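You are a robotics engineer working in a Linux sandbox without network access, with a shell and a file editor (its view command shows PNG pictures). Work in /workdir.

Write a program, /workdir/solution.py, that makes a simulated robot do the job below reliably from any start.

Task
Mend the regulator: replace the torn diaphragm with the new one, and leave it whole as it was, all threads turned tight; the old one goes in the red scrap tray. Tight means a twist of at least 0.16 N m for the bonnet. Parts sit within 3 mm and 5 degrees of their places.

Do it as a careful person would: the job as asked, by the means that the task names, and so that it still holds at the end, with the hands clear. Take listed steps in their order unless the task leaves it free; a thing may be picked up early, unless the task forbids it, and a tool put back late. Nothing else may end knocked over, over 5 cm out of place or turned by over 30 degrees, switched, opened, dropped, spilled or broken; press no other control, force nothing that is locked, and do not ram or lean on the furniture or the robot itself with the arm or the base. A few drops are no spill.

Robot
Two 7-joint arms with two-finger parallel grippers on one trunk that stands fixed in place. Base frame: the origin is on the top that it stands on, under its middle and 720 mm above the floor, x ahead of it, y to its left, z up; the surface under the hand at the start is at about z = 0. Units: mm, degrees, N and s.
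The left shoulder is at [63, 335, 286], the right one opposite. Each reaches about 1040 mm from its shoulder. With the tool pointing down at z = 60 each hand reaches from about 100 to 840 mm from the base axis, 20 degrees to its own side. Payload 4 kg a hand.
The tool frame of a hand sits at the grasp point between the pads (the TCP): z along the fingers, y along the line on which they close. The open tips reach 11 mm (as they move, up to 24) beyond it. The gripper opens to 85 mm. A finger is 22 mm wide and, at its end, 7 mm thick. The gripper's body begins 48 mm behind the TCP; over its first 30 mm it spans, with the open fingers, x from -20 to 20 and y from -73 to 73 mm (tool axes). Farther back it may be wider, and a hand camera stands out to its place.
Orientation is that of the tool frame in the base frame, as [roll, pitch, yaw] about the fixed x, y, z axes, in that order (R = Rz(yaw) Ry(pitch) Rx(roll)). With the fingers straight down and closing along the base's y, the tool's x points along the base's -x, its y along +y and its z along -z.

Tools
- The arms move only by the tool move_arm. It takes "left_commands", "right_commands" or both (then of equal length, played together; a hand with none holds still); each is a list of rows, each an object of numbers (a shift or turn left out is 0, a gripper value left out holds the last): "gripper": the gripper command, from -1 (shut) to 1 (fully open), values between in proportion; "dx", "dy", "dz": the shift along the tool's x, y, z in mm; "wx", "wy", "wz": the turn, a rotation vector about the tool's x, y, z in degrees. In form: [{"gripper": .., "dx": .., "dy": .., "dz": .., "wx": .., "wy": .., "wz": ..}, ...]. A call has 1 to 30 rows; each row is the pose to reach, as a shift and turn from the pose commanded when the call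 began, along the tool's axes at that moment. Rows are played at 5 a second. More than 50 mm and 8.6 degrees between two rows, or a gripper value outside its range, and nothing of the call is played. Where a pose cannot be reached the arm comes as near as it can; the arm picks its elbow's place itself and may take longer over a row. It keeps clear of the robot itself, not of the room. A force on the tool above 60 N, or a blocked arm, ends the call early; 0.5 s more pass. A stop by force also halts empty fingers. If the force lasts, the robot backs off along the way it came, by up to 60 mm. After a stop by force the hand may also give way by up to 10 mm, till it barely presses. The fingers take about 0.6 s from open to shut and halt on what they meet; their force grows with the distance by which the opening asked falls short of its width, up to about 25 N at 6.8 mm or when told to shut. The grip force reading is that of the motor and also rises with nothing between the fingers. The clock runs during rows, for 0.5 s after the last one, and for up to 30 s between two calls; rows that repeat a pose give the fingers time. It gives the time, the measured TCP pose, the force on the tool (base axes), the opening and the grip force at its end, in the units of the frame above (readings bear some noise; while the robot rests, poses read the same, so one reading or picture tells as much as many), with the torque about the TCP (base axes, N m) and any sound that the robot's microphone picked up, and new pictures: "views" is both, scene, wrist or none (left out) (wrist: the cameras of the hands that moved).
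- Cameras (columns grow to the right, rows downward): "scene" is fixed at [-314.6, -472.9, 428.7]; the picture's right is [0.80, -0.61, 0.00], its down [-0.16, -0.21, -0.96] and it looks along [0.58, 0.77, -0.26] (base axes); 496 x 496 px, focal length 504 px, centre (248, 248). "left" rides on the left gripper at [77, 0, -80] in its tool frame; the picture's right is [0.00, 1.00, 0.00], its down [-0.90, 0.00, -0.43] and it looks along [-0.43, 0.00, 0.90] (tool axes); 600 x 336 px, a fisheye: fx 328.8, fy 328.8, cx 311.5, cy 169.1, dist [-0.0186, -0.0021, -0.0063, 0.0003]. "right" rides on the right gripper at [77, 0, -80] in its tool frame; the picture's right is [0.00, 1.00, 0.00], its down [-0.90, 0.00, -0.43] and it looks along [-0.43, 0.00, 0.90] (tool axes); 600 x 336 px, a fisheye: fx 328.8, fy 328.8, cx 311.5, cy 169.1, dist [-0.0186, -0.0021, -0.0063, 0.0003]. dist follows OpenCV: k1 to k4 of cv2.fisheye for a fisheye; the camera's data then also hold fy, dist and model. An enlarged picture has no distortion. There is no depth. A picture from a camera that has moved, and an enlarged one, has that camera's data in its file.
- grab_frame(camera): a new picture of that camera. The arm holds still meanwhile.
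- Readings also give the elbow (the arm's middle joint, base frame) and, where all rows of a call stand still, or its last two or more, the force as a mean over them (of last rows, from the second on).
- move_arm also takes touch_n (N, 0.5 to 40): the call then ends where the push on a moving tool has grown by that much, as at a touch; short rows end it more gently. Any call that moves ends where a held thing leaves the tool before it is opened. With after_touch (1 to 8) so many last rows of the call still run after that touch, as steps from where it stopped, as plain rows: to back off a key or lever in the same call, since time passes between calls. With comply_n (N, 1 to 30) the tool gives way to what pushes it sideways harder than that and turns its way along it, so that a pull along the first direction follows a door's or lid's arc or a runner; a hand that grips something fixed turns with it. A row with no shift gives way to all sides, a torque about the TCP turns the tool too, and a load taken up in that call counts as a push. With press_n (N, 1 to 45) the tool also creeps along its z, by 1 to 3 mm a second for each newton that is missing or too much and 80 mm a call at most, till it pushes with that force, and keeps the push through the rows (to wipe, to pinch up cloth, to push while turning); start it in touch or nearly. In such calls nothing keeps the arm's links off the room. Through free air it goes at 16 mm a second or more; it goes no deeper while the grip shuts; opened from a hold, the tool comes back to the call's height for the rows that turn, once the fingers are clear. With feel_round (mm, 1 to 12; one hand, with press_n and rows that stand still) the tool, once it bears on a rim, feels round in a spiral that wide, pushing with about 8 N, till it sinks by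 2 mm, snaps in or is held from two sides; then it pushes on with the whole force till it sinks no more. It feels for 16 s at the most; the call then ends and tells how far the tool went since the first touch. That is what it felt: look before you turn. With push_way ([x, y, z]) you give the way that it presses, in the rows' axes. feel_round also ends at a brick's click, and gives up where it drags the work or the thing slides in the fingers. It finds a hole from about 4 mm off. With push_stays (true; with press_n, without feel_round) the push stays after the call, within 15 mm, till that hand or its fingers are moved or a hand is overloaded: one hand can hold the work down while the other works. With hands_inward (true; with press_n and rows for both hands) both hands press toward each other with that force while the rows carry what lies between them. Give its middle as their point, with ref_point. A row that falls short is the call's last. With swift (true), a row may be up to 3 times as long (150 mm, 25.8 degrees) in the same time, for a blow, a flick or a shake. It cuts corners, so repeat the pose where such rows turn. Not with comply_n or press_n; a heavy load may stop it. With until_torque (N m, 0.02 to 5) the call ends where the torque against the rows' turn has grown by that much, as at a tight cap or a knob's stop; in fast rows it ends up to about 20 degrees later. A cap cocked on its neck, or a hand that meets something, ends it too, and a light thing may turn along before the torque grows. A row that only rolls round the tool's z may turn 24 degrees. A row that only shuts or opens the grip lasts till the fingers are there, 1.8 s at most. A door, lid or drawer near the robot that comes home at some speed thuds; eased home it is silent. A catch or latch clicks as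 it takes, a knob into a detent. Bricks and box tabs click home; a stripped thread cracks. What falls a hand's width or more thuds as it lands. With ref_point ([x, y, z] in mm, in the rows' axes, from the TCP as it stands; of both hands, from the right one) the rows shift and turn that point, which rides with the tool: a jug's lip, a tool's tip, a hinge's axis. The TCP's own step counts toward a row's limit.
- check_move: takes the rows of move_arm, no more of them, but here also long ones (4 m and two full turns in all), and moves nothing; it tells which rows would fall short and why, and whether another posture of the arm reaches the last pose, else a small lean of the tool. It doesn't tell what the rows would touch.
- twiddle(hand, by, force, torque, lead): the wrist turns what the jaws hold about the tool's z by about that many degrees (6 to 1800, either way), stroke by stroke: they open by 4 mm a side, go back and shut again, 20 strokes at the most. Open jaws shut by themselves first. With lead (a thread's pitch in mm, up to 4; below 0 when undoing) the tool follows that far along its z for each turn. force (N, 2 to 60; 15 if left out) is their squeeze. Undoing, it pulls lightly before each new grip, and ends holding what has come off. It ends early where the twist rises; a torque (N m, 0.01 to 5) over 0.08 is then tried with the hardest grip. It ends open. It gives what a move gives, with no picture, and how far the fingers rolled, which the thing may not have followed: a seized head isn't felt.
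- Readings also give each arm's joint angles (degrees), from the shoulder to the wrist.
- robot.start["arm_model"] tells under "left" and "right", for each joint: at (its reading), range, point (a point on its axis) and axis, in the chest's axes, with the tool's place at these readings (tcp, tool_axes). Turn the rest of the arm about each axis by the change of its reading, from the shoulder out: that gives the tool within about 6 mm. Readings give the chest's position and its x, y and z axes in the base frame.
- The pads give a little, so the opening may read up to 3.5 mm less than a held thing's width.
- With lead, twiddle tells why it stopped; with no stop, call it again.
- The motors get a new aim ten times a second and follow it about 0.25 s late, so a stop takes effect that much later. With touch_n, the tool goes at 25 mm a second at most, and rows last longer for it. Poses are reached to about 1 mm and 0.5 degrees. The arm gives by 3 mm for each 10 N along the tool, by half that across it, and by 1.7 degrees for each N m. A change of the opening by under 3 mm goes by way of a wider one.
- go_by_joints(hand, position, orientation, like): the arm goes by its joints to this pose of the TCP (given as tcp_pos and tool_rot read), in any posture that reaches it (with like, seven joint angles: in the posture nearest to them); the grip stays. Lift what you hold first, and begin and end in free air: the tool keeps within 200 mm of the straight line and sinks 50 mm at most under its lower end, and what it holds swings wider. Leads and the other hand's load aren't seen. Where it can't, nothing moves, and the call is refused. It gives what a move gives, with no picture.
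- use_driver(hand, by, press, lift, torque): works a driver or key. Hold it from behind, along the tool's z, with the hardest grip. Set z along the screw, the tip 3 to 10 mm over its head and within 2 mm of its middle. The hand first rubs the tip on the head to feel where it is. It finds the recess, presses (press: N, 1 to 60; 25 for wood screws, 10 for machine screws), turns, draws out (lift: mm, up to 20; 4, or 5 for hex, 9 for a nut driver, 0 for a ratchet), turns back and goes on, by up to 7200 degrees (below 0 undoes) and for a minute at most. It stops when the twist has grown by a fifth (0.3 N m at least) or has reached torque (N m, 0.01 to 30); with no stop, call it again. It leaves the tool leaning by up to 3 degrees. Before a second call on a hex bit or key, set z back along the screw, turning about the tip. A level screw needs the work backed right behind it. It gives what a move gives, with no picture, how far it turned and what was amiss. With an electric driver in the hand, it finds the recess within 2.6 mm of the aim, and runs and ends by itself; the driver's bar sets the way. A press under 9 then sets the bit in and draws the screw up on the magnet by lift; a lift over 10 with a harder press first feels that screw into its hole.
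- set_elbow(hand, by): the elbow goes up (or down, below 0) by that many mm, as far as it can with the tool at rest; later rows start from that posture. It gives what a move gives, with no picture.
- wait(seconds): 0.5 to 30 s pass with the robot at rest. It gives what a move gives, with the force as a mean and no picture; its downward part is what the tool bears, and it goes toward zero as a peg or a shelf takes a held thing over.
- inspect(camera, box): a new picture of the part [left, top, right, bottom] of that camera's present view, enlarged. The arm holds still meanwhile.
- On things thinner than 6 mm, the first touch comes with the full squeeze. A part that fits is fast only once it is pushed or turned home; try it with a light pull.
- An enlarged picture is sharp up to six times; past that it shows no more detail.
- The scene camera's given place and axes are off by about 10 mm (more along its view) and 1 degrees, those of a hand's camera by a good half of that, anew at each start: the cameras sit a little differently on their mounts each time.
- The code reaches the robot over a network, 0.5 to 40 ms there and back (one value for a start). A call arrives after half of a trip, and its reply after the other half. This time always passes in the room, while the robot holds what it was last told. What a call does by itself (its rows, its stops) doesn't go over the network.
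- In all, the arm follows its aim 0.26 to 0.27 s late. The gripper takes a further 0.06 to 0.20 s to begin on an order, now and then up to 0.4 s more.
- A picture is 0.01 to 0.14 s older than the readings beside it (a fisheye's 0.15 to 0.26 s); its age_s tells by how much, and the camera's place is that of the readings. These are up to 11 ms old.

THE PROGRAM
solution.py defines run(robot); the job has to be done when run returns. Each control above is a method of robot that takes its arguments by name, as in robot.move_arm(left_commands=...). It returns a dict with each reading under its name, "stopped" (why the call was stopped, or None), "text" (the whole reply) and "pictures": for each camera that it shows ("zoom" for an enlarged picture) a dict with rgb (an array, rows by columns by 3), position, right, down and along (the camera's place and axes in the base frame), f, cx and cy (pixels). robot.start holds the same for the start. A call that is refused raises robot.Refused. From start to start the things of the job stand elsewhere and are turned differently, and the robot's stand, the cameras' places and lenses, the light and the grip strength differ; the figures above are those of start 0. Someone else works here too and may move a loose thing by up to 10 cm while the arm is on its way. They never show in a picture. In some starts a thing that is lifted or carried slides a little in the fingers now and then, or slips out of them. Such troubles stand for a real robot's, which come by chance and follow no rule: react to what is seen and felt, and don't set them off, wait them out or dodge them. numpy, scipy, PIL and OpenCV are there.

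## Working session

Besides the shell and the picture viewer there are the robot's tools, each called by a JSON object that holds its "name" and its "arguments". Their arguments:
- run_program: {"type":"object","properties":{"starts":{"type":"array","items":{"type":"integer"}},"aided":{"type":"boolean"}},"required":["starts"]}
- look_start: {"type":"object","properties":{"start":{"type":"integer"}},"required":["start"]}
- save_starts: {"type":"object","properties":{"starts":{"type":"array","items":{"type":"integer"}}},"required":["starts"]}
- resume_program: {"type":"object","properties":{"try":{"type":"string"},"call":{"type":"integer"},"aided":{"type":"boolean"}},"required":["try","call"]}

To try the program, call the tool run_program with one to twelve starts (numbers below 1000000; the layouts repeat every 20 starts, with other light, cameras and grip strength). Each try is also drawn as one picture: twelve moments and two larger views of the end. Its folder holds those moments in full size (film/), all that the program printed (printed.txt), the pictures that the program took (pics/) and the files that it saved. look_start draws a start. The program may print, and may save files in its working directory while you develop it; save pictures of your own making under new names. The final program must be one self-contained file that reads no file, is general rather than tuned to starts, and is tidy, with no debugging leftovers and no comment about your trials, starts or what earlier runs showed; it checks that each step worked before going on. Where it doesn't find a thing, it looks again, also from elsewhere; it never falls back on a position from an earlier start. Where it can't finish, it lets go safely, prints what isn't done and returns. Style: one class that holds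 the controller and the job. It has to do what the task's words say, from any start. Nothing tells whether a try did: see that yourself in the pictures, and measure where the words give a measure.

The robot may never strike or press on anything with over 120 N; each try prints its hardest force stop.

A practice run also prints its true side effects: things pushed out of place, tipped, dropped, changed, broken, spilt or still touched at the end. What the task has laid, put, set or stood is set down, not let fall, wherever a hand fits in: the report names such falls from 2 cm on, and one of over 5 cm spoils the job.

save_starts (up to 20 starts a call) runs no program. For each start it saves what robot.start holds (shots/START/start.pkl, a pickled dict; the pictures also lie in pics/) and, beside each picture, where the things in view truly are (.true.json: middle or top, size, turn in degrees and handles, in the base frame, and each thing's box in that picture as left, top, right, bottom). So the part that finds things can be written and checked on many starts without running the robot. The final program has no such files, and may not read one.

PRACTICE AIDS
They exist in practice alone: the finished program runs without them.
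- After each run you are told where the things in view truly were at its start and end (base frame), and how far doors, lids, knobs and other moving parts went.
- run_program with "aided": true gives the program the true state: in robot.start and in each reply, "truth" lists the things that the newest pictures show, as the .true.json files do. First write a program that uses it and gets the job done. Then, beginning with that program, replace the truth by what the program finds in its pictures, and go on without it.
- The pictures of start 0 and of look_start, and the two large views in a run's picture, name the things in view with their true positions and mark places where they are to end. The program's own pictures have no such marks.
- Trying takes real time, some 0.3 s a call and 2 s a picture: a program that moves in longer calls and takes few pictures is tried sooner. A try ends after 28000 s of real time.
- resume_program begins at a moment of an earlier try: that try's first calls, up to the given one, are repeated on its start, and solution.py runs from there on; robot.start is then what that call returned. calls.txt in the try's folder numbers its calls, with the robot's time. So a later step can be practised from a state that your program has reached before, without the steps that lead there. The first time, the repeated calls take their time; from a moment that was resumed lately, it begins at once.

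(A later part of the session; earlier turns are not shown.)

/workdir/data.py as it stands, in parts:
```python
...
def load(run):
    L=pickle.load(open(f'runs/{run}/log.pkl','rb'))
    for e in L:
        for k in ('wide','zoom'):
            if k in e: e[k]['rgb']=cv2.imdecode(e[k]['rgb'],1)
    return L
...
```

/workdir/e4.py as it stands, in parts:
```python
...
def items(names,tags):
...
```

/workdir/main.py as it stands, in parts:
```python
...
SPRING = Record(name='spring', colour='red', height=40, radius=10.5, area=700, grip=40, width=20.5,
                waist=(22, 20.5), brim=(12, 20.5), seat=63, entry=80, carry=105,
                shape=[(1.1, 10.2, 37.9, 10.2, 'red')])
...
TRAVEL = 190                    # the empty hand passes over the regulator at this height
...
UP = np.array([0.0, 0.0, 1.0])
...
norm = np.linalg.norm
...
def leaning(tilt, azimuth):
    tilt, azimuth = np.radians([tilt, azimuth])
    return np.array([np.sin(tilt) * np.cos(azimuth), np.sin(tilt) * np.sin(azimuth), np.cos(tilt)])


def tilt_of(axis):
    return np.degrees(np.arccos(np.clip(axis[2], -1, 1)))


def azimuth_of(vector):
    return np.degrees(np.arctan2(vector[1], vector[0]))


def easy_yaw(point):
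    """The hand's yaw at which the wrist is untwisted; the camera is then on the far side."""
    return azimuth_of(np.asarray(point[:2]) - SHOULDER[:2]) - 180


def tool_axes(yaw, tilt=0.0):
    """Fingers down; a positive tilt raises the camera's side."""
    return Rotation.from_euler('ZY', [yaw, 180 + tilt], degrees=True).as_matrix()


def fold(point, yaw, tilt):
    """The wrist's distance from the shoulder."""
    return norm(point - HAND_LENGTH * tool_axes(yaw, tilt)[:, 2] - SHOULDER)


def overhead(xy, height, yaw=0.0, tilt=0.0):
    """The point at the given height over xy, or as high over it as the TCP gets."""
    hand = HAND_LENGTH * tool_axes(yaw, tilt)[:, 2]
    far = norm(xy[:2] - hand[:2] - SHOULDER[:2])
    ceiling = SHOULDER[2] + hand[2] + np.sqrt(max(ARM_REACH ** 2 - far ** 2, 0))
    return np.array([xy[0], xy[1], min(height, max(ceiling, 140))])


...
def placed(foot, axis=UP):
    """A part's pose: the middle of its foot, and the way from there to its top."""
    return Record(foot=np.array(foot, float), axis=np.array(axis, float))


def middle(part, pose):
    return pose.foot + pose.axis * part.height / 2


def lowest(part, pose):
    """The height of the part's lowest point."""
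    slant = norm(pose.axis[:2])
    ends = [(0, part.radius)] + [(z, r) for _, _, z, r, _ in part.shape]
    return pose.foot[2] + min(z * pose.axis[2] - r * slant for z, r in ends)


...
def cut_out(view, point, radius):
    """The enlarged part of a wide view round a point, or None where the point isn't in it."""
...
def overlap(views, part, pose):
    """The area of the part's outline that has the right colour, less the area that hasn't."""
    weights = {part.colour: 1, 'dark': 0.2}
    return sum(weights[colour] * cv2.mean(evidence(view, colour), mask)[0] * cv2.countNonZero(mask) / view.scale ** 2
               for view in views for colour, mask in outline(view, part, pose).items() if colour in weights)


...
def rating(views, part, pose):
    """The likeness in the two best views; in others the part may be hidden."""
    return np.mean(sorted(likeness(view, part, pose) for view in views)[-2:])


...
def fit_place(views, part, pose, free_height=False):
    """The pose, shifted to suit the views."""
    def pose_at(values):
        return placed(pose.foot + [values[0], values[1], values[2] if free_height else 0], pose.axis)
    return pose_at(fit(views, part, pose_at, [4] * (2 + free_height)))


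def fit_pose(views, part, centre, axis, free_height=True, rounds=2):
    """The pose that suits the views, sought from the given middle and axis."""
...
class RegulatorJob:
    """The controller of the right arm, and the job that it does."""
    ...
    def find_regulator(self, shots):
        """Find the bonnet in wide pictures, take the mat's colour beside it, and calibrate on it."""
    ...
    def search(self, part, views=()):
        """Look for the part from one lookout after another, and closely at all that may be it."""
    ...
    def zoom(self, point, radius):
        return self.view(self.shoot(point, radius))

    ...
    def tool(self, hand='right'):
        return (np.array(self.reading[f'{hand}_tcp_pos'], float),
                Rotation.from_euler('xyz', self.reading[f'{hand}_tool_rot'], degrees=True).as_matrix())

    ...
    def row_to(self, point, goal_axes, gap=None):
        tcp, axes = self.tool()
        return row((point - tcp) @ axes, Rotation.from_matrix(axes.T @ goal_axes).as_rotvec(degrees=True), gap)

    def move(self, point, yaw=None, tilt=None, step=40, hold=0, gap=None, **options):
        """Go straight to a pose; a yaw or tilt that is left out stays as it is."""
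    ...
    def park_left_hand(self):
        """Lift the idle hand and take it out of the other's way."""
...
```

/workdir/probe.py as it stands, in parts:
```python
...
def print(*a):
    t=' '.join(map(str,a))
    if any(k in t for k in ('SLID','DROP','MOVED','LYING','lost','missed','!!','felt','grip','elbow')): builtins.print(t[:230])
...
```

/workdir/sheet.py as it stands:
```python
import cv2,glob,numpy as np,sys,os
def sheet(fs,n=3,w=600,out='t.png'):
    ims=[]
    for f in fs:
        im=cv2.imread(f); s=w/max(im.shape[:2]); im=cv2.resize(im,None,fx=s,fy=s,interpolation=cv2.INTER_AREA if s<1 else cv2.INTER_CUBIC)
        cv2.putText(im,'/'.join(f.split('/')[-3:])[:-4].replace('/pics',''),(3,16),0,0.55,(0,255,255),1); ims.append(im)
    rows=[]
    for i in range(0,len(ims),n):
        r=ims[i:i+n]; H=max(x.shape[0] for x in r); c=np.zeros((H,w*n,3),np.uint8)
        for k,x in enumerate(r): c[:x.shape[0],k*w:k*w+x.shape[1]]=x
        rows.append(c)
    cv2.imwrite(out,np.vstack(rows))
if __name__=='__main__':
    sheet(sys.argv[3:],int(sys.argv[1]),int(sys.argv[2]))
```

View /workdir/t.png

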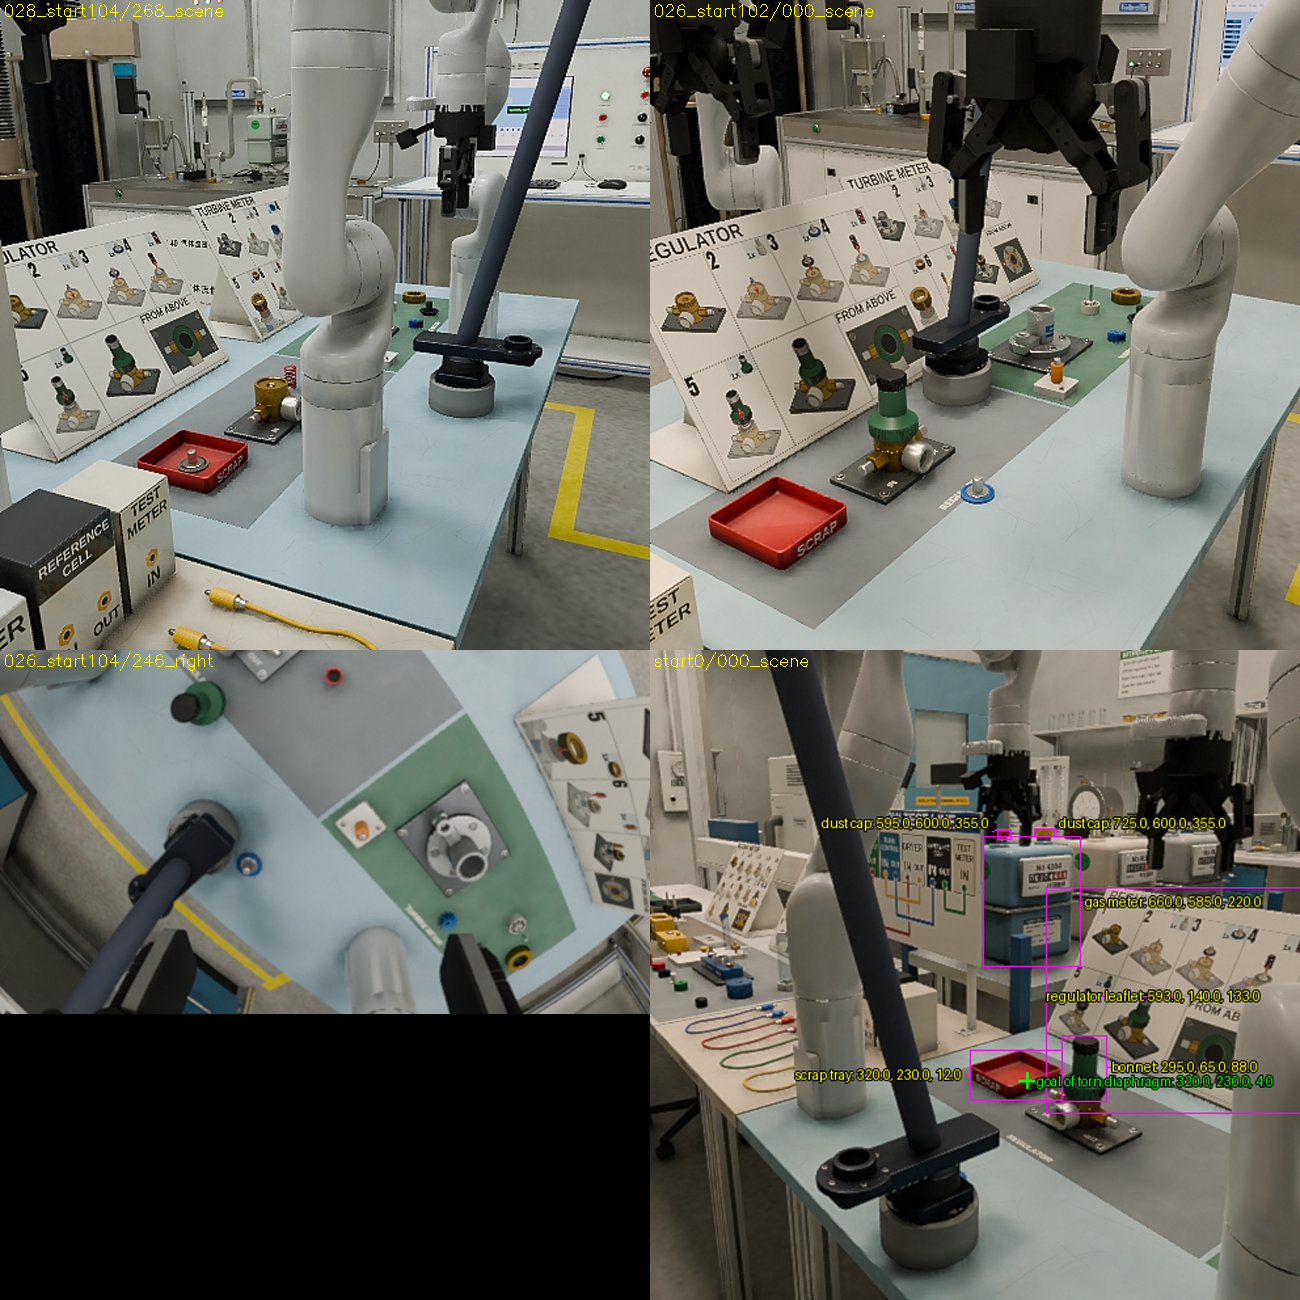

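```bash
cd /workdir && P=runs/026_start102/pics; python sheet.py 4 330 $P/165_zoom.png $P/167_zoom.png $P/174_zoom.png $P/184_right.png $P/186_right.png $P/188_right.png $P/192_zoom.png $P/197_zoom.png $P/201_right.png $P/204_right.png $P/219_zoom.png $P/225_zoom.png; cat runs/026_start102/printed.txt; for n in 192 197 219 225; do python -c "
import json;d=json.load(open('$P/${n}_zoom.json'));print({k:d[k] for k in ('position','along','f')})"; done
```

```text
Stopped: the spring was not found. Not done: take the spring out; put the torn diaphragm in the scrap tray; fit the new diaphragm, the spring and the bonnet; tighten the bonnet.
{'position': [254.2, 323.5, 379.9], 'along': [-0.3965, -0.1578, -0.9043], 'f': 2034.8}
{'position': [258.5, 263.3, 380.8], 'along': [-0.4049, 0.1361, -0.9042], 'f': 2056.6}
{'position': [253.2, 322.4, 380.9], 'along': [-0.3967, -0.1523, -0.9052], 'f': 2041.0}
{'position': [258.8, 269.6, 380.5], 'along': [-0.4081, 0.1388, -0.9023], 'f': 2078.9}
```

View /workdir/t.png

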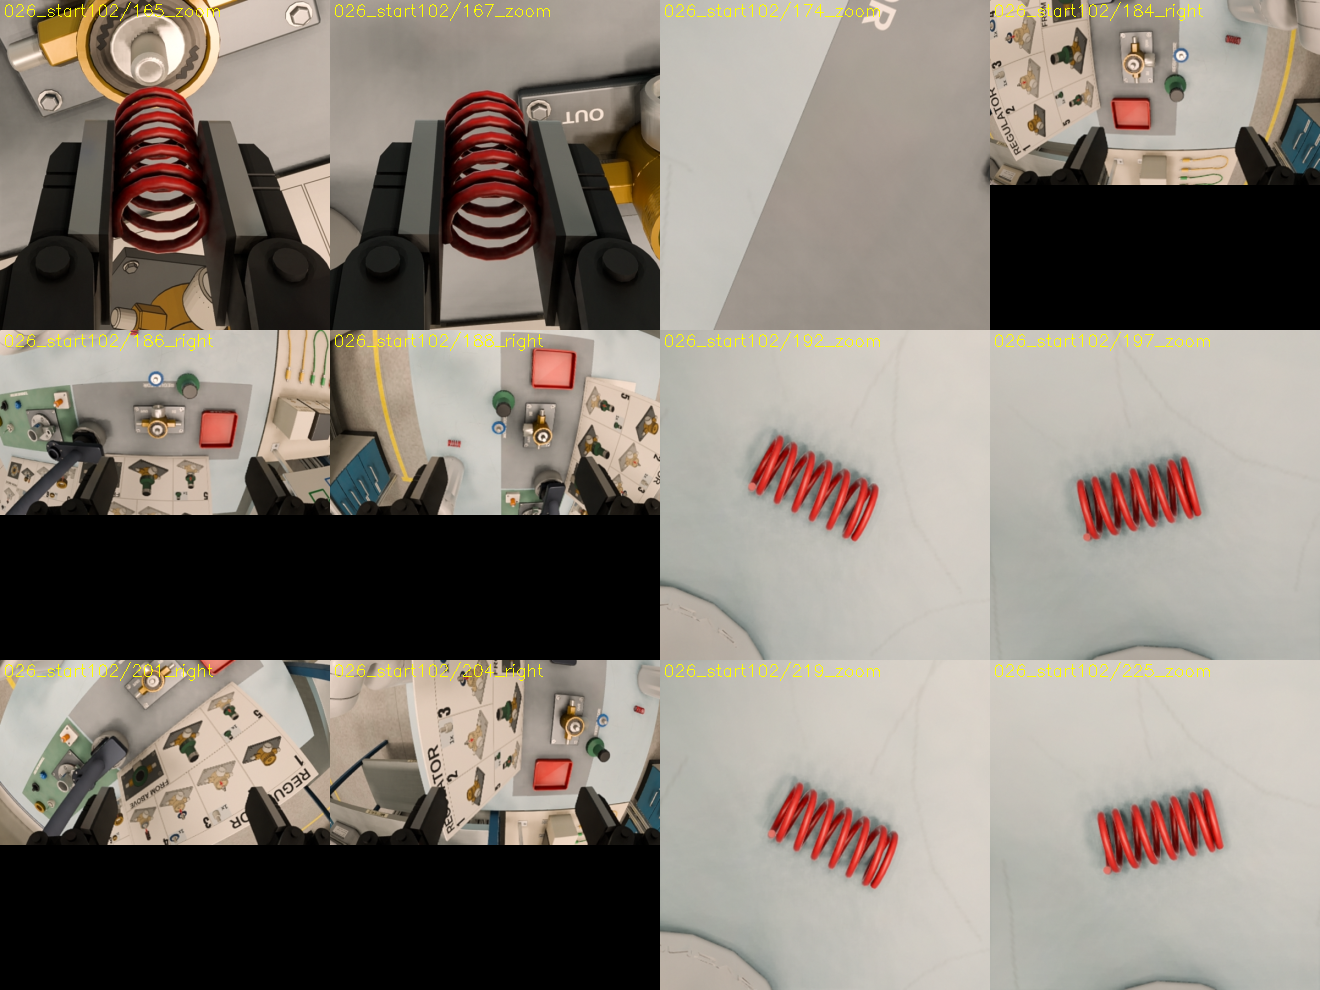

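```bash
cd /workdir && cat > off.py <<'E'
"""offline job from an unaided run's pictures (tcp from the camera's pose)"""
import json,glob,cv2,numpy as np
import main
from main import *
np.set_printoptions(precision=1,suppress=True,linewidth=200)
class Off:
    def __init__(s,name):
        s.dir=f'runs/{name}'
        s.files={int(f.split('/')[-1].split('_')[0]):f for f in glob.glob(s.dir+'/pics/*.png') if not f.split('/')[-1].startswith('000')}
        j=s.job=RegulatorJob.__new__(RegulatorJob); j.mount=np.zeros(6); j.body=None; j.poses={}
        j.lens_place=np.array([77,0,-80.]); j.lens_axes=np.array([[0,1,0],[-0.9,0,-0.43],[-0.43,0,0.9]]); j.lens_axes/=norm(j.lens_axes,axis=1)[:,None]
        s.keys=sorted(s.files)
    def pic(s,k):
        f=s.files[k]; p=json.load(open(f[:-4]+'.json')); p['rgb']=cv2.imread(f)[...,::-1]; return p
    def shot(s,k,point=None,opening=85):
        p=s.pic(k); cam=np.array([p[x] for x in ('right','down','along')]); axes=cam.T@s.job.lens_axes
        tcp=np.array(p['position'])-axes@s.job.lens_place
        return Record(picture=p,tcp=tcp,axes=axes,opening=opening,point=None if point is None else np.array(point,float))
    def view(s,k,point=None,opening=85): return s.job.view(s.shot(k,point,opening))
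    def calibrate(s):
        j=s.job; wide=[k for k in s.keys if 'right' in s.files[k]]; zoom=[k for k in s.keys if 'zoom' in s.files[k]]
        it=iter(zoom); j.reachable=lambda *a:True; j.move=lambda *a,**k:None; j.shoot=lambda point,r:s.shot(next(it),point)
        print(j.find_regulator([s.shot(k) for k in wide if k<zoom[0]]),j.mount,j.body,j.grey)
E
cat > t1.py <<'E'
from off import *
o=Off('026_start102'); o.calibrate(); part=SPRING
for ks in ((192,197),(219,225)):
    point=np.array([159,303,12.]); radius=part.height/2+part.radius+22
    views=[o.view(k,point) for k in ks]; cuts=[cut_out(v,point,radius) for v in views]
    pose=fit_place(views,part,placed(point-part.height/2*UP),free_height=True); print('upright',pose.foot,rating(views,part,pose))
    axes=[leaning(t,a) for t in (35,100) for a in range(0,360,60)]+[-UP]
    rs=[fit_pose(cuts,part,middle(part,pose),a,rounds=1) for a in axes]
    for r in rs: print(middle(part,r),round(tilt_of(r.axis)),round(azimuth_of(r.axis)),round(overlap(cuts,part,r)),round(lowest(part,r)))
    rough=max(rs,key=lambda t:overlap(cuts,part,t)); t=fit_pose(views,part,middle(part,rough),rough.axis)
    print('=>',middle(part,t),tilt_of(t.axis),azimuth_of(t.axis),rating(views,part,t),lowest(part,t))
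E
python t1.py
```

```text
True [-6.6  0.8  5.7  0.1  0.6  0.4] [214.9  54.3] [145.5 138.  129. ]
upright [160.1 308.6 -11.9] 0.4004858677248666
[156.8 302.4   1.1] 52 73 1311 -19
[159.5 302.3  11.3] 54 74 1303 -9
[156.9 302.3   1.3] 55 74 1318 -19
[152.3 303.3 -16.5] 53 76 1253 -37
[159.8 302.2  12.5] 45 -81 1314 -9
[160.8 302.4  16.8] 45 -80 1296 -5
[147.5 302.8 -35.3] 80 75 1125 -49
[160.4 303.1  14.2] 107 89 1282 -1
[157.7 302.5   4.6] 113 90 1335 -12
[153.6 301.7 -10.3] 80 -97 1277 -24
[158.8 301.7   8. ] 128 -106 1315 -11
[158.2 301.8   6.8] 94 -97 1375 -5
[155.4 302.5  -4.3] 134 97 1295 -24
=> [158.5 301.9   7.6] 97.14063557431002 -97.6439811579409 0.9116330556876919 -4.760612802099267
upright [159.7 308.2 -14.5] 0.3823017352147495
[159.2 302.1   8.6] 53 71 1296 -12
[157.9 302.    5.8] 53 75 1307 -15
[156.4 302.4  -0.8] 46 72 1276 -22
[152.6 302.6 -16.3] 44 70 1217 -38
[159.4 302.2  10.1] 46 -81 1318 -11
[160.2 302.3  14.4] 44 -80 1300 -7
[152.3 302.7 -16.8] 90 82 1279 -27
[159.8 302.6  11.6] 111 90 1299 -4
[157.9 302.4   4.7] 108 89 1339 -11
[151.8 301.4 -17.9] 64 -99 1150 -36
[159.1 301.8  10.4] 117 -103 1301 -7
[158.5 301.    7. ] 86 -94 1347 -5
[155.5 302.4  -4.9] 127 95 1312 -24
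=> [158.6 301.7   7.4] 96.82007945748127 -97.32091831816544 0.9099558148709646 -4.836079074192034
```

```bash
cd /workdir && cat drop2.py; cat > t2.py <<'E'
import glob,re,numpy as np,cv2
pts=[]
for d in sorted(glob.glob('runs/*/dbg.txt')):
    L=open(d).read().split('\n'); step=''; body=None; cur=None
    for l in L:
        if l.startswith('> '): step=l[2:].strip()
        m=re.search(r'< calibrate True.* body \[([^\]]*)\]',l)
        if m: body=[float(x) for x in m[1].split()]
        m=re.match(r' *> (search|examine) (\w+)',l)
        if m: cur=m[2]
        m=re.match(r' *< examine <\[([^\]]*)\] tilt (\d+)',l)
        if m and step!='survey' and body: pts.append((cur,[float(x) for x in m[1].split()],int(m[2]),body,d.split('/')[1]))
print(len(pts))
for n in ('spring','bonnet','new','torn'):
    P=[p for p in pts if p[0]==n]
    print(n,len(P),'dist from body',np.sort([int(np.hypot(p[1][0]-p[3][0],p[1][1]-p[3][1])) for p in P]).tolist())
    print('   far:',[(int(p[1][0]),int(p[1][1]),p[2]) for p in P if np.hypot(p[1][0]-p[3][0],p[1][1]-p[3][1])>170])
E
python t2.py; grep -h "Stopped" runs/*/printed.txt | cut -c1-70 | sort | uniq -c | sort -rn | head -20; grep -l "Stopped" runs/*/printed.txt | tr '\n' ' '
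```

```text
def _SCRIPT(job, spy):
    rng = np.random.default_rng(int(abs(sum(spy.start['right_tcp_pos']) * 10)) + _SEED)
    events = _EVENTS or [_ALL[i] for i in rng.choice(len(_ALL), _N, replace=False)]
    count, lift = {}, job.lift
    def dropping():
        part = job.hold.part
        if not getattr(job.hold, 'counted', False):
            job.hold.counted = True
            if not job.hold.askew:
                key = (part.name, int(job.poses[TORN.name] is job.poses[TRAY.name] or norm(job.poses[TORN.name].foot[:2] - job.poses[TRAY.name].foot[:2]) < 5 and part is not TORN))
                if key in events:
                    events.remove(key)
                    h = rng.uniform(8, min(70, part.carry - job.held_height()))
                    job.nudge([0, 0, h], step=5); job.play([row(gap=job.opening() + 5)] * 4); job.play([row(gap=0)] * 3)
                    if job.opening() > 5:
                        job.play([row(gap=job.opening() + 5)] * 2); job.nudge([0, 0, 45], step=15); job.play([row(gap=0)] * 3)
                    job.holding(); seen = {}
                    for c in ('right', 'scene'):
                        for t in spy.grab_frame(camera=c).get('truth') or []: seen[t['name']] = t
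                    t = seen.get(_TN[part.name]); msg = f"DROP {key} h{h:.0f} -> {t and (t['centre'], t['tilt'])}"
                    print(msg); _LOG.write(msg + '\n')
                    return False
        return lift()
    job.lift = dropping
    job.run()
_ALL = [('bonnet', 0), ('bonnet', 1), ('spring', 0), ('spring', 1), ('torn diaphragm', 0), ('new diaphragm', 1)]
_EVENTS = None; _N = 4; _SEED = 0
131
spring 32 dist from body [0, 0, 0, 0, 0, 1, 1, 1, 2, 75, 76, 78, 79, 80, 82, 91, 97, 119, 120, 120, 120, 122, 133, 134, 135, 135, 143, 154, 158, 159, 199, 229]
   far: [(165, -150, 84), (452, -56, 97)]
bonnet 68 dist from body [0, 0, 0, 0, 0, 0, 0, 0, 0, 0, 0, 0, 0, 0, 0, 0, 0, 0, 0, 0, 0, 0, 0, 0, 0, 0, 0, 0, 0, 0, 0, 0, 0, 0, 0, 0, 0, 0, 0, 0, 0, 0, 0, 0, 2, 98, 103, 120, 121, 122, 122, 122, 123, 124, 128, 130, 133, 146, 159, 172, 174, 179, 184, 191, 199, 223, 228, 279]
   far: [(327, -44, 102), (99, -51, 102), (-21, 79, 102), (128, 114, 102), (374, -90, 103), (262, -83, 103), (110, 103, 102), (92, 21, 102), (396, -2, 101)]
new 19 dist from body [70, 77, 95, 114, 120, 121, 157, 158, 158, 189, 194, 202, 219, 220, 226, 251, 260, 325, 326]
   far: [(292, -123, 0), (87, -29, 0), (148, -48, 0), (394, -245, 0), (394, -245, 0), (293, -138, 0), (76, 69, 0), (70, -78, 0), (69, 68, 0), (127, 16, 0)]
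torn 12 dist from body [0, 0, 0, 0, 0, 0, 0, 0, 0, 1, 13, 168]
   far: []
      3 Stopped: the torn diaphragm was not found. Not done: put the torn diap
      3 Stopped: the bonnet could not be set aside. Not done: set the bonnet a
      2 Stopped: the spring was not found. Not done: take the spring out; put 
      2 Stopped: the new diaphragm is out of reach. Not done: fit the new diap
      2 Stopped: row 1 steps farther than a row can; nothing moved. Not done: 
      1 Stopped: the spring could not be set aside. Not done: take the spring 
      1 Stopped: the spring could not be set aside. Not done: fit the new diap
      1 Stopped: the scrap tray is out of reach. Not done: put the torn diaphr
      1 Stopped: the bonnet was not found. Not done: fit the new diaphragm, th
      1 Stopped: the bonnet is out of reach. Not done: fit the new diaphragm, 
      1 Stopped: the arm was stopped on its way (stopped in row 3 (right hand)
runs/014_start17/printed.txt runs/016_start0/printed.txt runs/016_start3/printed.txt runs/016_start4/printed.txt runs/016_start5/printed.txt runs/016_start6/printed.txt runs/016_start8/printed.txt runs/017_start10/printed.txt runs/017_start12/printed.txt runs/017_start4/printed.txt runs/017_start6/printed.txt runs/017_start8/printed.txt runs/023_start39/printed.txt runs/023_start47/printed.txt runs/023_start53/printed.txt runs/023_start55/printed.txt runs/026_start102/printed.txt runs/026_start104/printed.txt 
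```

```bash
cd /workdir && ls shots | tr '\n' ' '; python - <<'E'
import json,glob,pickle
for s in range(20):
    try:
        T={}
        for f in glob.glob(f'/workdir/shots/{s}/**/*.true.json',recursive=True):
            d=json.load(open(f)); d=d if isinstance(d,list) else d.get('things',d)
            for t in d: T[t['name']]=t
        g=lambda n:(T.get(n,{}).get('centre') or T.get(n,{}).get('middle') or [0,0])[:2]
        print(s,'new',g('diaphragm'),'body',g('bonnet'),T.get('bonnet',{}).get('yaw'),'tray',g('scrap tray'),'leaflet',g('regulator leaflet'))
    except Exception as e: print(s,e)
E
```

```text
0 1 10 11 12 13 14 15 16 17 18 19 2 3 4 5 6 7 8 9 0 new [77.0, 70.0] body [295.0, 65.0] -90.0 tray [320.0, 230.0] leaflet [593.0, 140.0]
1 new [363.0, 86.0] body [295.0, 65.0] -90.0 tray [320.0, 230.0] leaflet [566.0, 82.0]
2 new [208.0, 169.0] body [215.0, 55.0] 180.0 tray [380.0, 30.0] leaflet [155.0, -163.0]
3 new [224.0, 46.0] body [295.0, 115.0] -90.0 tray [320.0, 280.0] leaflet [540.0, 197.0]
4 new [87.0, -29.0] body [245.0, 165.0] -90.0 tray [270.0, 330.0] leaflet [538.0, 181.0]
5 new [160.0, -12.0] body [295.0, 65.0] -90.0 tray [320.0, 230.0] leaflet [553.0, 111.0]
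6 new [181.0, 10.0] body [295.0, 65.0] -90.0 tray [320.0, 230.0] leaflet [547.0, 43.0]
7 new [233.0, -138.0] body [295.0, 65.0] -90.0 tray [320.0, 230.0] leaflet [611.0, 29.0]
8 new [79.0, -19.0] body [245.0, 115.0] -90.0 tray [270.0, 280.0] leaflet [481.0, 189.0]
9 new [288.0, -120.0] body [245.0, 65.0] -90.0 tray [270.0, 230.0] leaflet [482.0, 97.0]
10 new [360.0, 121.0] body [295.0, 115.0] -90.0 tray [320.0, 280.0] leaflet [573.0, 79.0]
11 new [149.0, -49.0] body [295.0, 115.0] -90.0 tray [320.0, 280.0] leaflet [581.0, 161.0]
12 new [192.0, 71.0] body [295.0, 65.0] -90.0 tray [320.0, 230.0] leaflet [565.0, 9.0]
13 new [395.0, -246.0] body [295.0, 65.0] -90.0 tray [320.0, 230.0] leaflet [560.0, 133.0]
14 new [111.0, 61.0] body [295.0, 65.0] -90.0 tray [320.0, 230.0] leaflet [540.0, -2.0]
15 new [98.0, -25.0] body [295.0, 65.0] -90.0 tray [320.0, 230.0] leaflet [599.0, 45.0]
16 new [291.0, -139.0] body [295.0, 65.0] -90.0 tray [320.0, 230.0] leaflet [542.0, 57.0]
17 new [182.0, -43.0] body [295.0, 65.0] -90.0 tray [320.0, 230.0] leaflet [569.0, 10.0]
18 new [301.0, 75.0] body [295.0, 165.0] -90.0 tray [320.0, 330.0] leaflet [550.0, 202.0]
19 new [335.0, 110.0] body [245.0, 65.0] -90.0 tray [270.0, 230.0] leaflet [536.0, 72.0]
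```

```bash
cd /workdir && python - <<'E'
import pickle
s=pickle.load(open('shots/0/start.pkl','rb'))
for h in ('left','right'):
    m=s['arm_model'][h]
    print(h, {k:v for k,v in m.items() if k!='joints'} if isinstance(m,dict) else None)
    for j in (m['joints'] if isinstance(m,dict) and 'joints' in m else []): print('  ',j)
E
python - <<'E'
import json,glob
for s in (0,2,4,7):
    print(s,[ (k,json.load(open(f))[k]) for f in glob.glob(f'/workdir/shots/{s}/pics/*scene.json') for k in ('position',)])
E
```

```text
left {'at': [30.39, 19.97, 63.07, 82.51, -17.74, 88.23, -148.19], 'range': [[-175.0, 175.0], [-126.0, 126.0], [-175.0, 175.0], [2.0, 145.0], [-175.0, 175.0], [-117.0, 117.0], [-175.0, 175.0]], 'point': [[60.0, 330.0, -128.3], [62.7, 334.6, 0.0], [127.9, 303.8, 197.8], [193.1, 262.2, 393.6], [373.3, 366.8, 385.2], [463.4, 422.4, 381.9], [463.5, 422.3, 214.5]], 'axis': [[0.0, 0.0, -1.0], [0.5058, 0.8626, 0.0], [0.2946, -0.1728, 0.9399], [-0.4938, 0.8145, 0.3045], [0.8496, 0.5266, -0.0309], [-0.5268, 0.85, 0.0], [0.0, 0.0, -1.0]], 'slides': [False, False, False, False, False, False, False], 'tcp': [463.5, 422.3, 72.4], 'tool_axes': [[-1.0, 0.0003, 0.0], [0.0003, 1.0, 0.0], [0.0, 0.0, -1.0]]}
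right {'at': [45.34, 18.78, 0.31, 74.82, -0.1, 86.4, 134.94], 'range': [[-175.0, 175.0], [-126.0, 126.0], [-175.0, 175.0], [2.0, 145.0], [-175.0, 175.0], [-117.0, 117.0], [-175.0, 175.0]], 'point': [[60.0, -330.0, -128.3], [63.8, -333.8, 0.0], [116.0, -290.1, 199.2], [159.0, -237.4, 398.4], [301.5, -85.7, 385.3], [376.1, -10.8, 378.7], [376.0, -10.6, 211.2]], 'axis': [[0.0, 0.0, 1.0], [-0.7113, 0.7029, 0.0], [-0.2262, -0.229, -0.9468], [-0.7077, 0.7065, -0.0018], [-0.7052, -0.7062, 0.0627], [-0.7076, 0.7066, 0.0], [-0.0001, -0.0001, 1.0]], 'slides': [False, False, False, False, False, False, False], 'tcp': [376.0, -10.6, 69.2], 'tool_axes': [[-1.0, 0.0003, -0.0001], [0.0003, 1.0, 0.0001], [0.0001, 0.0001, -1.0]]}
0 [('position', [-314.6, -472.9, 428.7])]
2 [('position', [1133.1, 692.6, 671.4])]
4 [('position', [-350.9, -436.8, 462.5])]
7 [('position', [9.7, -678.3, 331.6])]
```

```bash
cd /workdir && cat > probe2.py <<'E'

def _SCRIPT(job, spy):
    import json, time
    r = spy._r
    job.park_left_hand()
    job.move([220, 40, 250], easy_yaw([220, 40]), 0, hold=2)
    print(job.reading['left_joint angles'], job.reading['left_elbow'])
    def ok(P, yaw, tilt, axial):
        tcp, axes = job.tool()[0], tool_axes(yaw, tilt)
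        if axial:
            back = P - axes[:, 2] * (TRAVEL - P[2]) / -axes[2, 2]
            above = overhead(back, TRAVEL)
        else:
            above = overhead(P, TRAVEL)
        halfway = (overhead(tcp, max(tcp[2], TRAVEL)) + above) / 2
        rows = [job.row_to(halfway, tool_axes((job.yaw() + yaw) / 2)), job.row_to(above, tool_axes(yaw)),
                job.row_to(overhead(P, P[2] + 60, yaw, tilt), axes) if tilt else job.row_to(P, axes), job.row_to(P, axes)]
        return 'every row' in r.check_move(right_commands=rows)['text']
    pts = [(x, y) for x in (-45, -15, 15, 45) for y in (-150, -110, -78, 78, 110, 160, 220)] + [(72, 0), (65, 45), (65, -45)]
    pts += [(x, y) for x in (100, 135, 170, 210) for y in (230, 275, 320, 365) if np.hypot(x - 60, y - 330) > 68]
    out = []; t0 = time.time()
    for x, y in pts:
        P = np.array([x, y, 32.5])
        for tilt in (0, 15, -15, 32, -32):
            for twist in range(-160, 161, 20) if tilt == 0 else range(-160, 161, 40):
                yaw = easy_yaw(P) + twist
                if fold(P, yaw, tilt) < 210: continue
                a = ok(P, yaw, tilt, False)
                b = a or (tilt != 0 and ok(P, yaw, tilt, True))
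                out.append((x, y, tilt, twist, round(fold(P, yaw, tilt)), a, b))
    json.dump(out, open('cover.json', 'w')); print(len(out), time.time() - t0)
E
cat main.py dbg.py probe2.py > solution.py
```

```text
(no output)
```

{"name": "run_program", "arguments": {"starts": [0], "aided": true}}

```text
start 0: the program ran to its end; ended at 51 s after 3190 calls; force stops 0; side effects: none; picture: runs/029_start0/film.png
truly, at the start (base frame, mm): diaphragm middle [77.0, 70.0, 11.0], turned -137.0 degrees; bonnet middle [295.0, 65.0, 88.0], turned -90.0 degrees; red scrap tray top [320.0, 230.0, 4.0], turned -90.0 degrees; dust cap middle [595.0, 600.0, 355.0], turned 0.0 degrees; gas meter middle [660.0, 585.0, 220.0], turned 0.0 degrees; dust cap middle [725.0, 600.0, 355.0], turned 0.0 degrees; regulator leaflet middle [593.0, 140.0, 133.0], turned -92.0 degrees; pulse sensor middle [230.0, -230.0, 28.0], turned -90.0 degrees; scrap tray middle [320.0, 230.0, 12.0], turned -90.0 degrees
truly, at the end (base frame, mm): diaphragm middle [77.0, 70.0, 11.0], turned -137.0 degrees; bonnet middle [295.0, 65.0, 88.0], turned -90.0 degrees; red scrap tray top [320.0, 230.0, 4.0], turned -90.0 degrees; scrap tray middle [320.0, 230.0, 12.0], turned -90.0 degrees; pulse sensor middle [230.0, -230.0, 28.0], turned -90.0 degrees; dust cap middle [595.0, 600.0, 355.0], turned 0.0 degrees; regulator leaflet middle [593.0, 140.0, 133.0], turned -92.0 degrees
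[21.7, -3.5, 67.1, 75.9, 3.4, 105.4, -133.7] [44.0, 346.9, 708.4]
2178 2266.8250966072083
calls 3 pics 0 clock 7.6
```

```bash
cd /workdir && cat > t3.py <<'E'
import json,collections
D=collections.OrderedDict()
for x,y,t,w,f,a,b in json.load(open('runs/029_start0/cover.json')): D.setdefault((x,y),[]).append((t,w,f,a,b))
for p,L in D.items():
    s=f'{p}'.ljust(12)
    z=[l for l in L if l[0]==0]
    s+=f' f{z[0][2] if z else 0:<4}'+''.join('#' if l[3] else '.' for l in z).ljust(17)
    for t in (15,-15,32,-32):
        d={l[1]:l for l in L if l[0]==t}
        s+=f' {t:+}:'+''.join(' ' if w not in d else '#' if d[w][3] else 'a' if d[w][4] else '.' for w in range(-160,161,40))
    print(s)
E
python t3.py
```

```text
(-45, -150)  f219 ................. +15:##.   .## -15:  #####   +32:###   ##. -32:  #..##  
(-45, -110)  f254 ##...#........... +15:..a   a.. -15: .......  +32:..a   a.. -32: ....... 
(-45, -78)   f282 ................. +15:.... .... -15: .......  +32:...   ... -32: ....... 
(-45, 78)    f428 .......###....... +15:......... -15:....#a... +32:......... -32:....#a...
(-45, 110)   f459 ################. +15:##...###. -15:.######.. +32:.#...###. -32:.##.###..
(-45, 160)   f508 ################. +15:##a#####. -15:########. +32:##...##.. -32:.##.###..
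(-45, 220)   f566 ####.....#######. +15:##aaa##.. -15:##...###. +32:##aaa##.. -32:##...###.
(-15, -150)  f0                     +15:##     ## -15:  .###.   +32:.##   ##. -32:  #..##  
(-15, -110)  f243 ##.####.....###.. +15:..#   .#. -15: .#...#.  +32:.##   .#. -32:  ....#  
(-15, -78)   f272 ................# +15:.... .... -15: .......  +32:...   ... -32: ....... 
(-15, 78)    f422 .......###....... +15:a........ -15:....#.... +32:a........ -32:....#....
(-15, 110)   f453 ############.###. +15:##..##.#. -15:.######.. +32:##....##. -32:..#.###..
(-15, 160)   f502 ################. +15:##a#####. -15:########. +32:##a..##.. -32:###..###.
(-15, 220)   f561 #............###. +15:#aaaaa... -15:#.....a#. +32:.aaaaa... -32:#a....a#.
(15, -150)   f0                     +15:##     ## -15:  .###.   +32:.#.   .#. -32:  ##.##  
(15, -110)   f235 .....###.###..##. +15:.#.   .## -15:  .#..#   +32:..#   ... -32:  .#...  
(15, -78)    f265 #...............# +15:...   ... -15: .......  +32:...   ... -32: ....... 
(15, 78)     f418 ......###........ +15:......... -15:...##.... +32:......... -32:...#.....
(15, 110)    f449 ################. +15:##..####. -15:#######.. +32:##....##. -32:#.#..##..
(15, 160)    f498 ################. +15:########. -15:####.###. +32:###.####. -32:###..###.
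(15, 220)    f558 #................ +15:......... -15:#.....a#. +32:..aaaa... -32:#.....a#.
(45, -150)   f0                     +15:##     ## -15:  .###.   +32:.#.   .#. -32:  ##..#  
(45, -110)   f231 ................. +15:##.   .## -15:  ##..#   +32:..#   ##a -32:  #...#  
(45, -78)    f262 ###.....#..#....# +15:...   ... -15: .......  +32:...   ... -32: ....... 
(45, 78)     f415 .....####........ +15:....#..## -15:...##.... +32:.......#. -32:...#.....
(45, 110)    f447 ################# +15:########a -15:#######.. +32:.##.####. -32:####.##..
(45, 160)    f497 ################. +15:########. -15:####.#### +32:.##.####. -32:###..###.
(45, 220)    f556 ................. +15:......... -15:a......a. +32:..aaaa... -32:aa.....a.
(72, 0)      f338 ...##............ +15:......... -15:..#...... +32:.... .#.. -32: .#..... 
(65, 45)     f382 ....####......... +15:.......#. -15:..##..... +32:.......#. -32:..##.....
(65, -45)    f294 .###............. +15:.....##.. -15:.#....... +32:...   #.. -32: #...... 
(100, 230)   f567 ................. +15:......... -15:aa......a +32:...aaaa.. -32:aa......a
(100, 275)   f612 ................. +15:......... -15:......... +32:......... -32:a........
(135, 230)   f571 #####..#......... +15:....aaa.. -15:###.....a +32:...a#aaa. -32:###.....a
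(135, 275)   f615 ................. +15:......... -15:aaa...... +32:.....aa.. -32:aaa......
(135, 320)   f659 ................. +15:......... -15:......... +32:......... -32:..a......
(135, 365)   f704 ................. +15:......... -15:......... +32:......... -32:.........
(170, 230)   f576 ##########...#### +15:#.####a## -15:#####..## +32:...###a## -32:####...##
(170, 275)   f620 ######........... +15:.....a.a. -15:###a..... +32:....aaa#. -32:###......
(170, 320)   f664 ................. +15:.....a... -15:.##a..... +32:.....aa.. -32:.##......
(170, 365)   f709 ................. +15:......... -15:.aa...... +32:......a.. -32:.a.......
(210, 230)   f585 ################# +15:######### -15:######### +32:...#####. -32:####...##
(210, 275)   f628 ################# +15:#..###### -15:######..# +32:...#####. -32:###.....#
(210, 320)   f672 ############..### +15:...###a#. -15:####.#..# +32:...###a.. -32:###.....#
(210, 365)   f716 #############..## +15:....###.. -15:###.....# +32:....###.. -32:##......#
```

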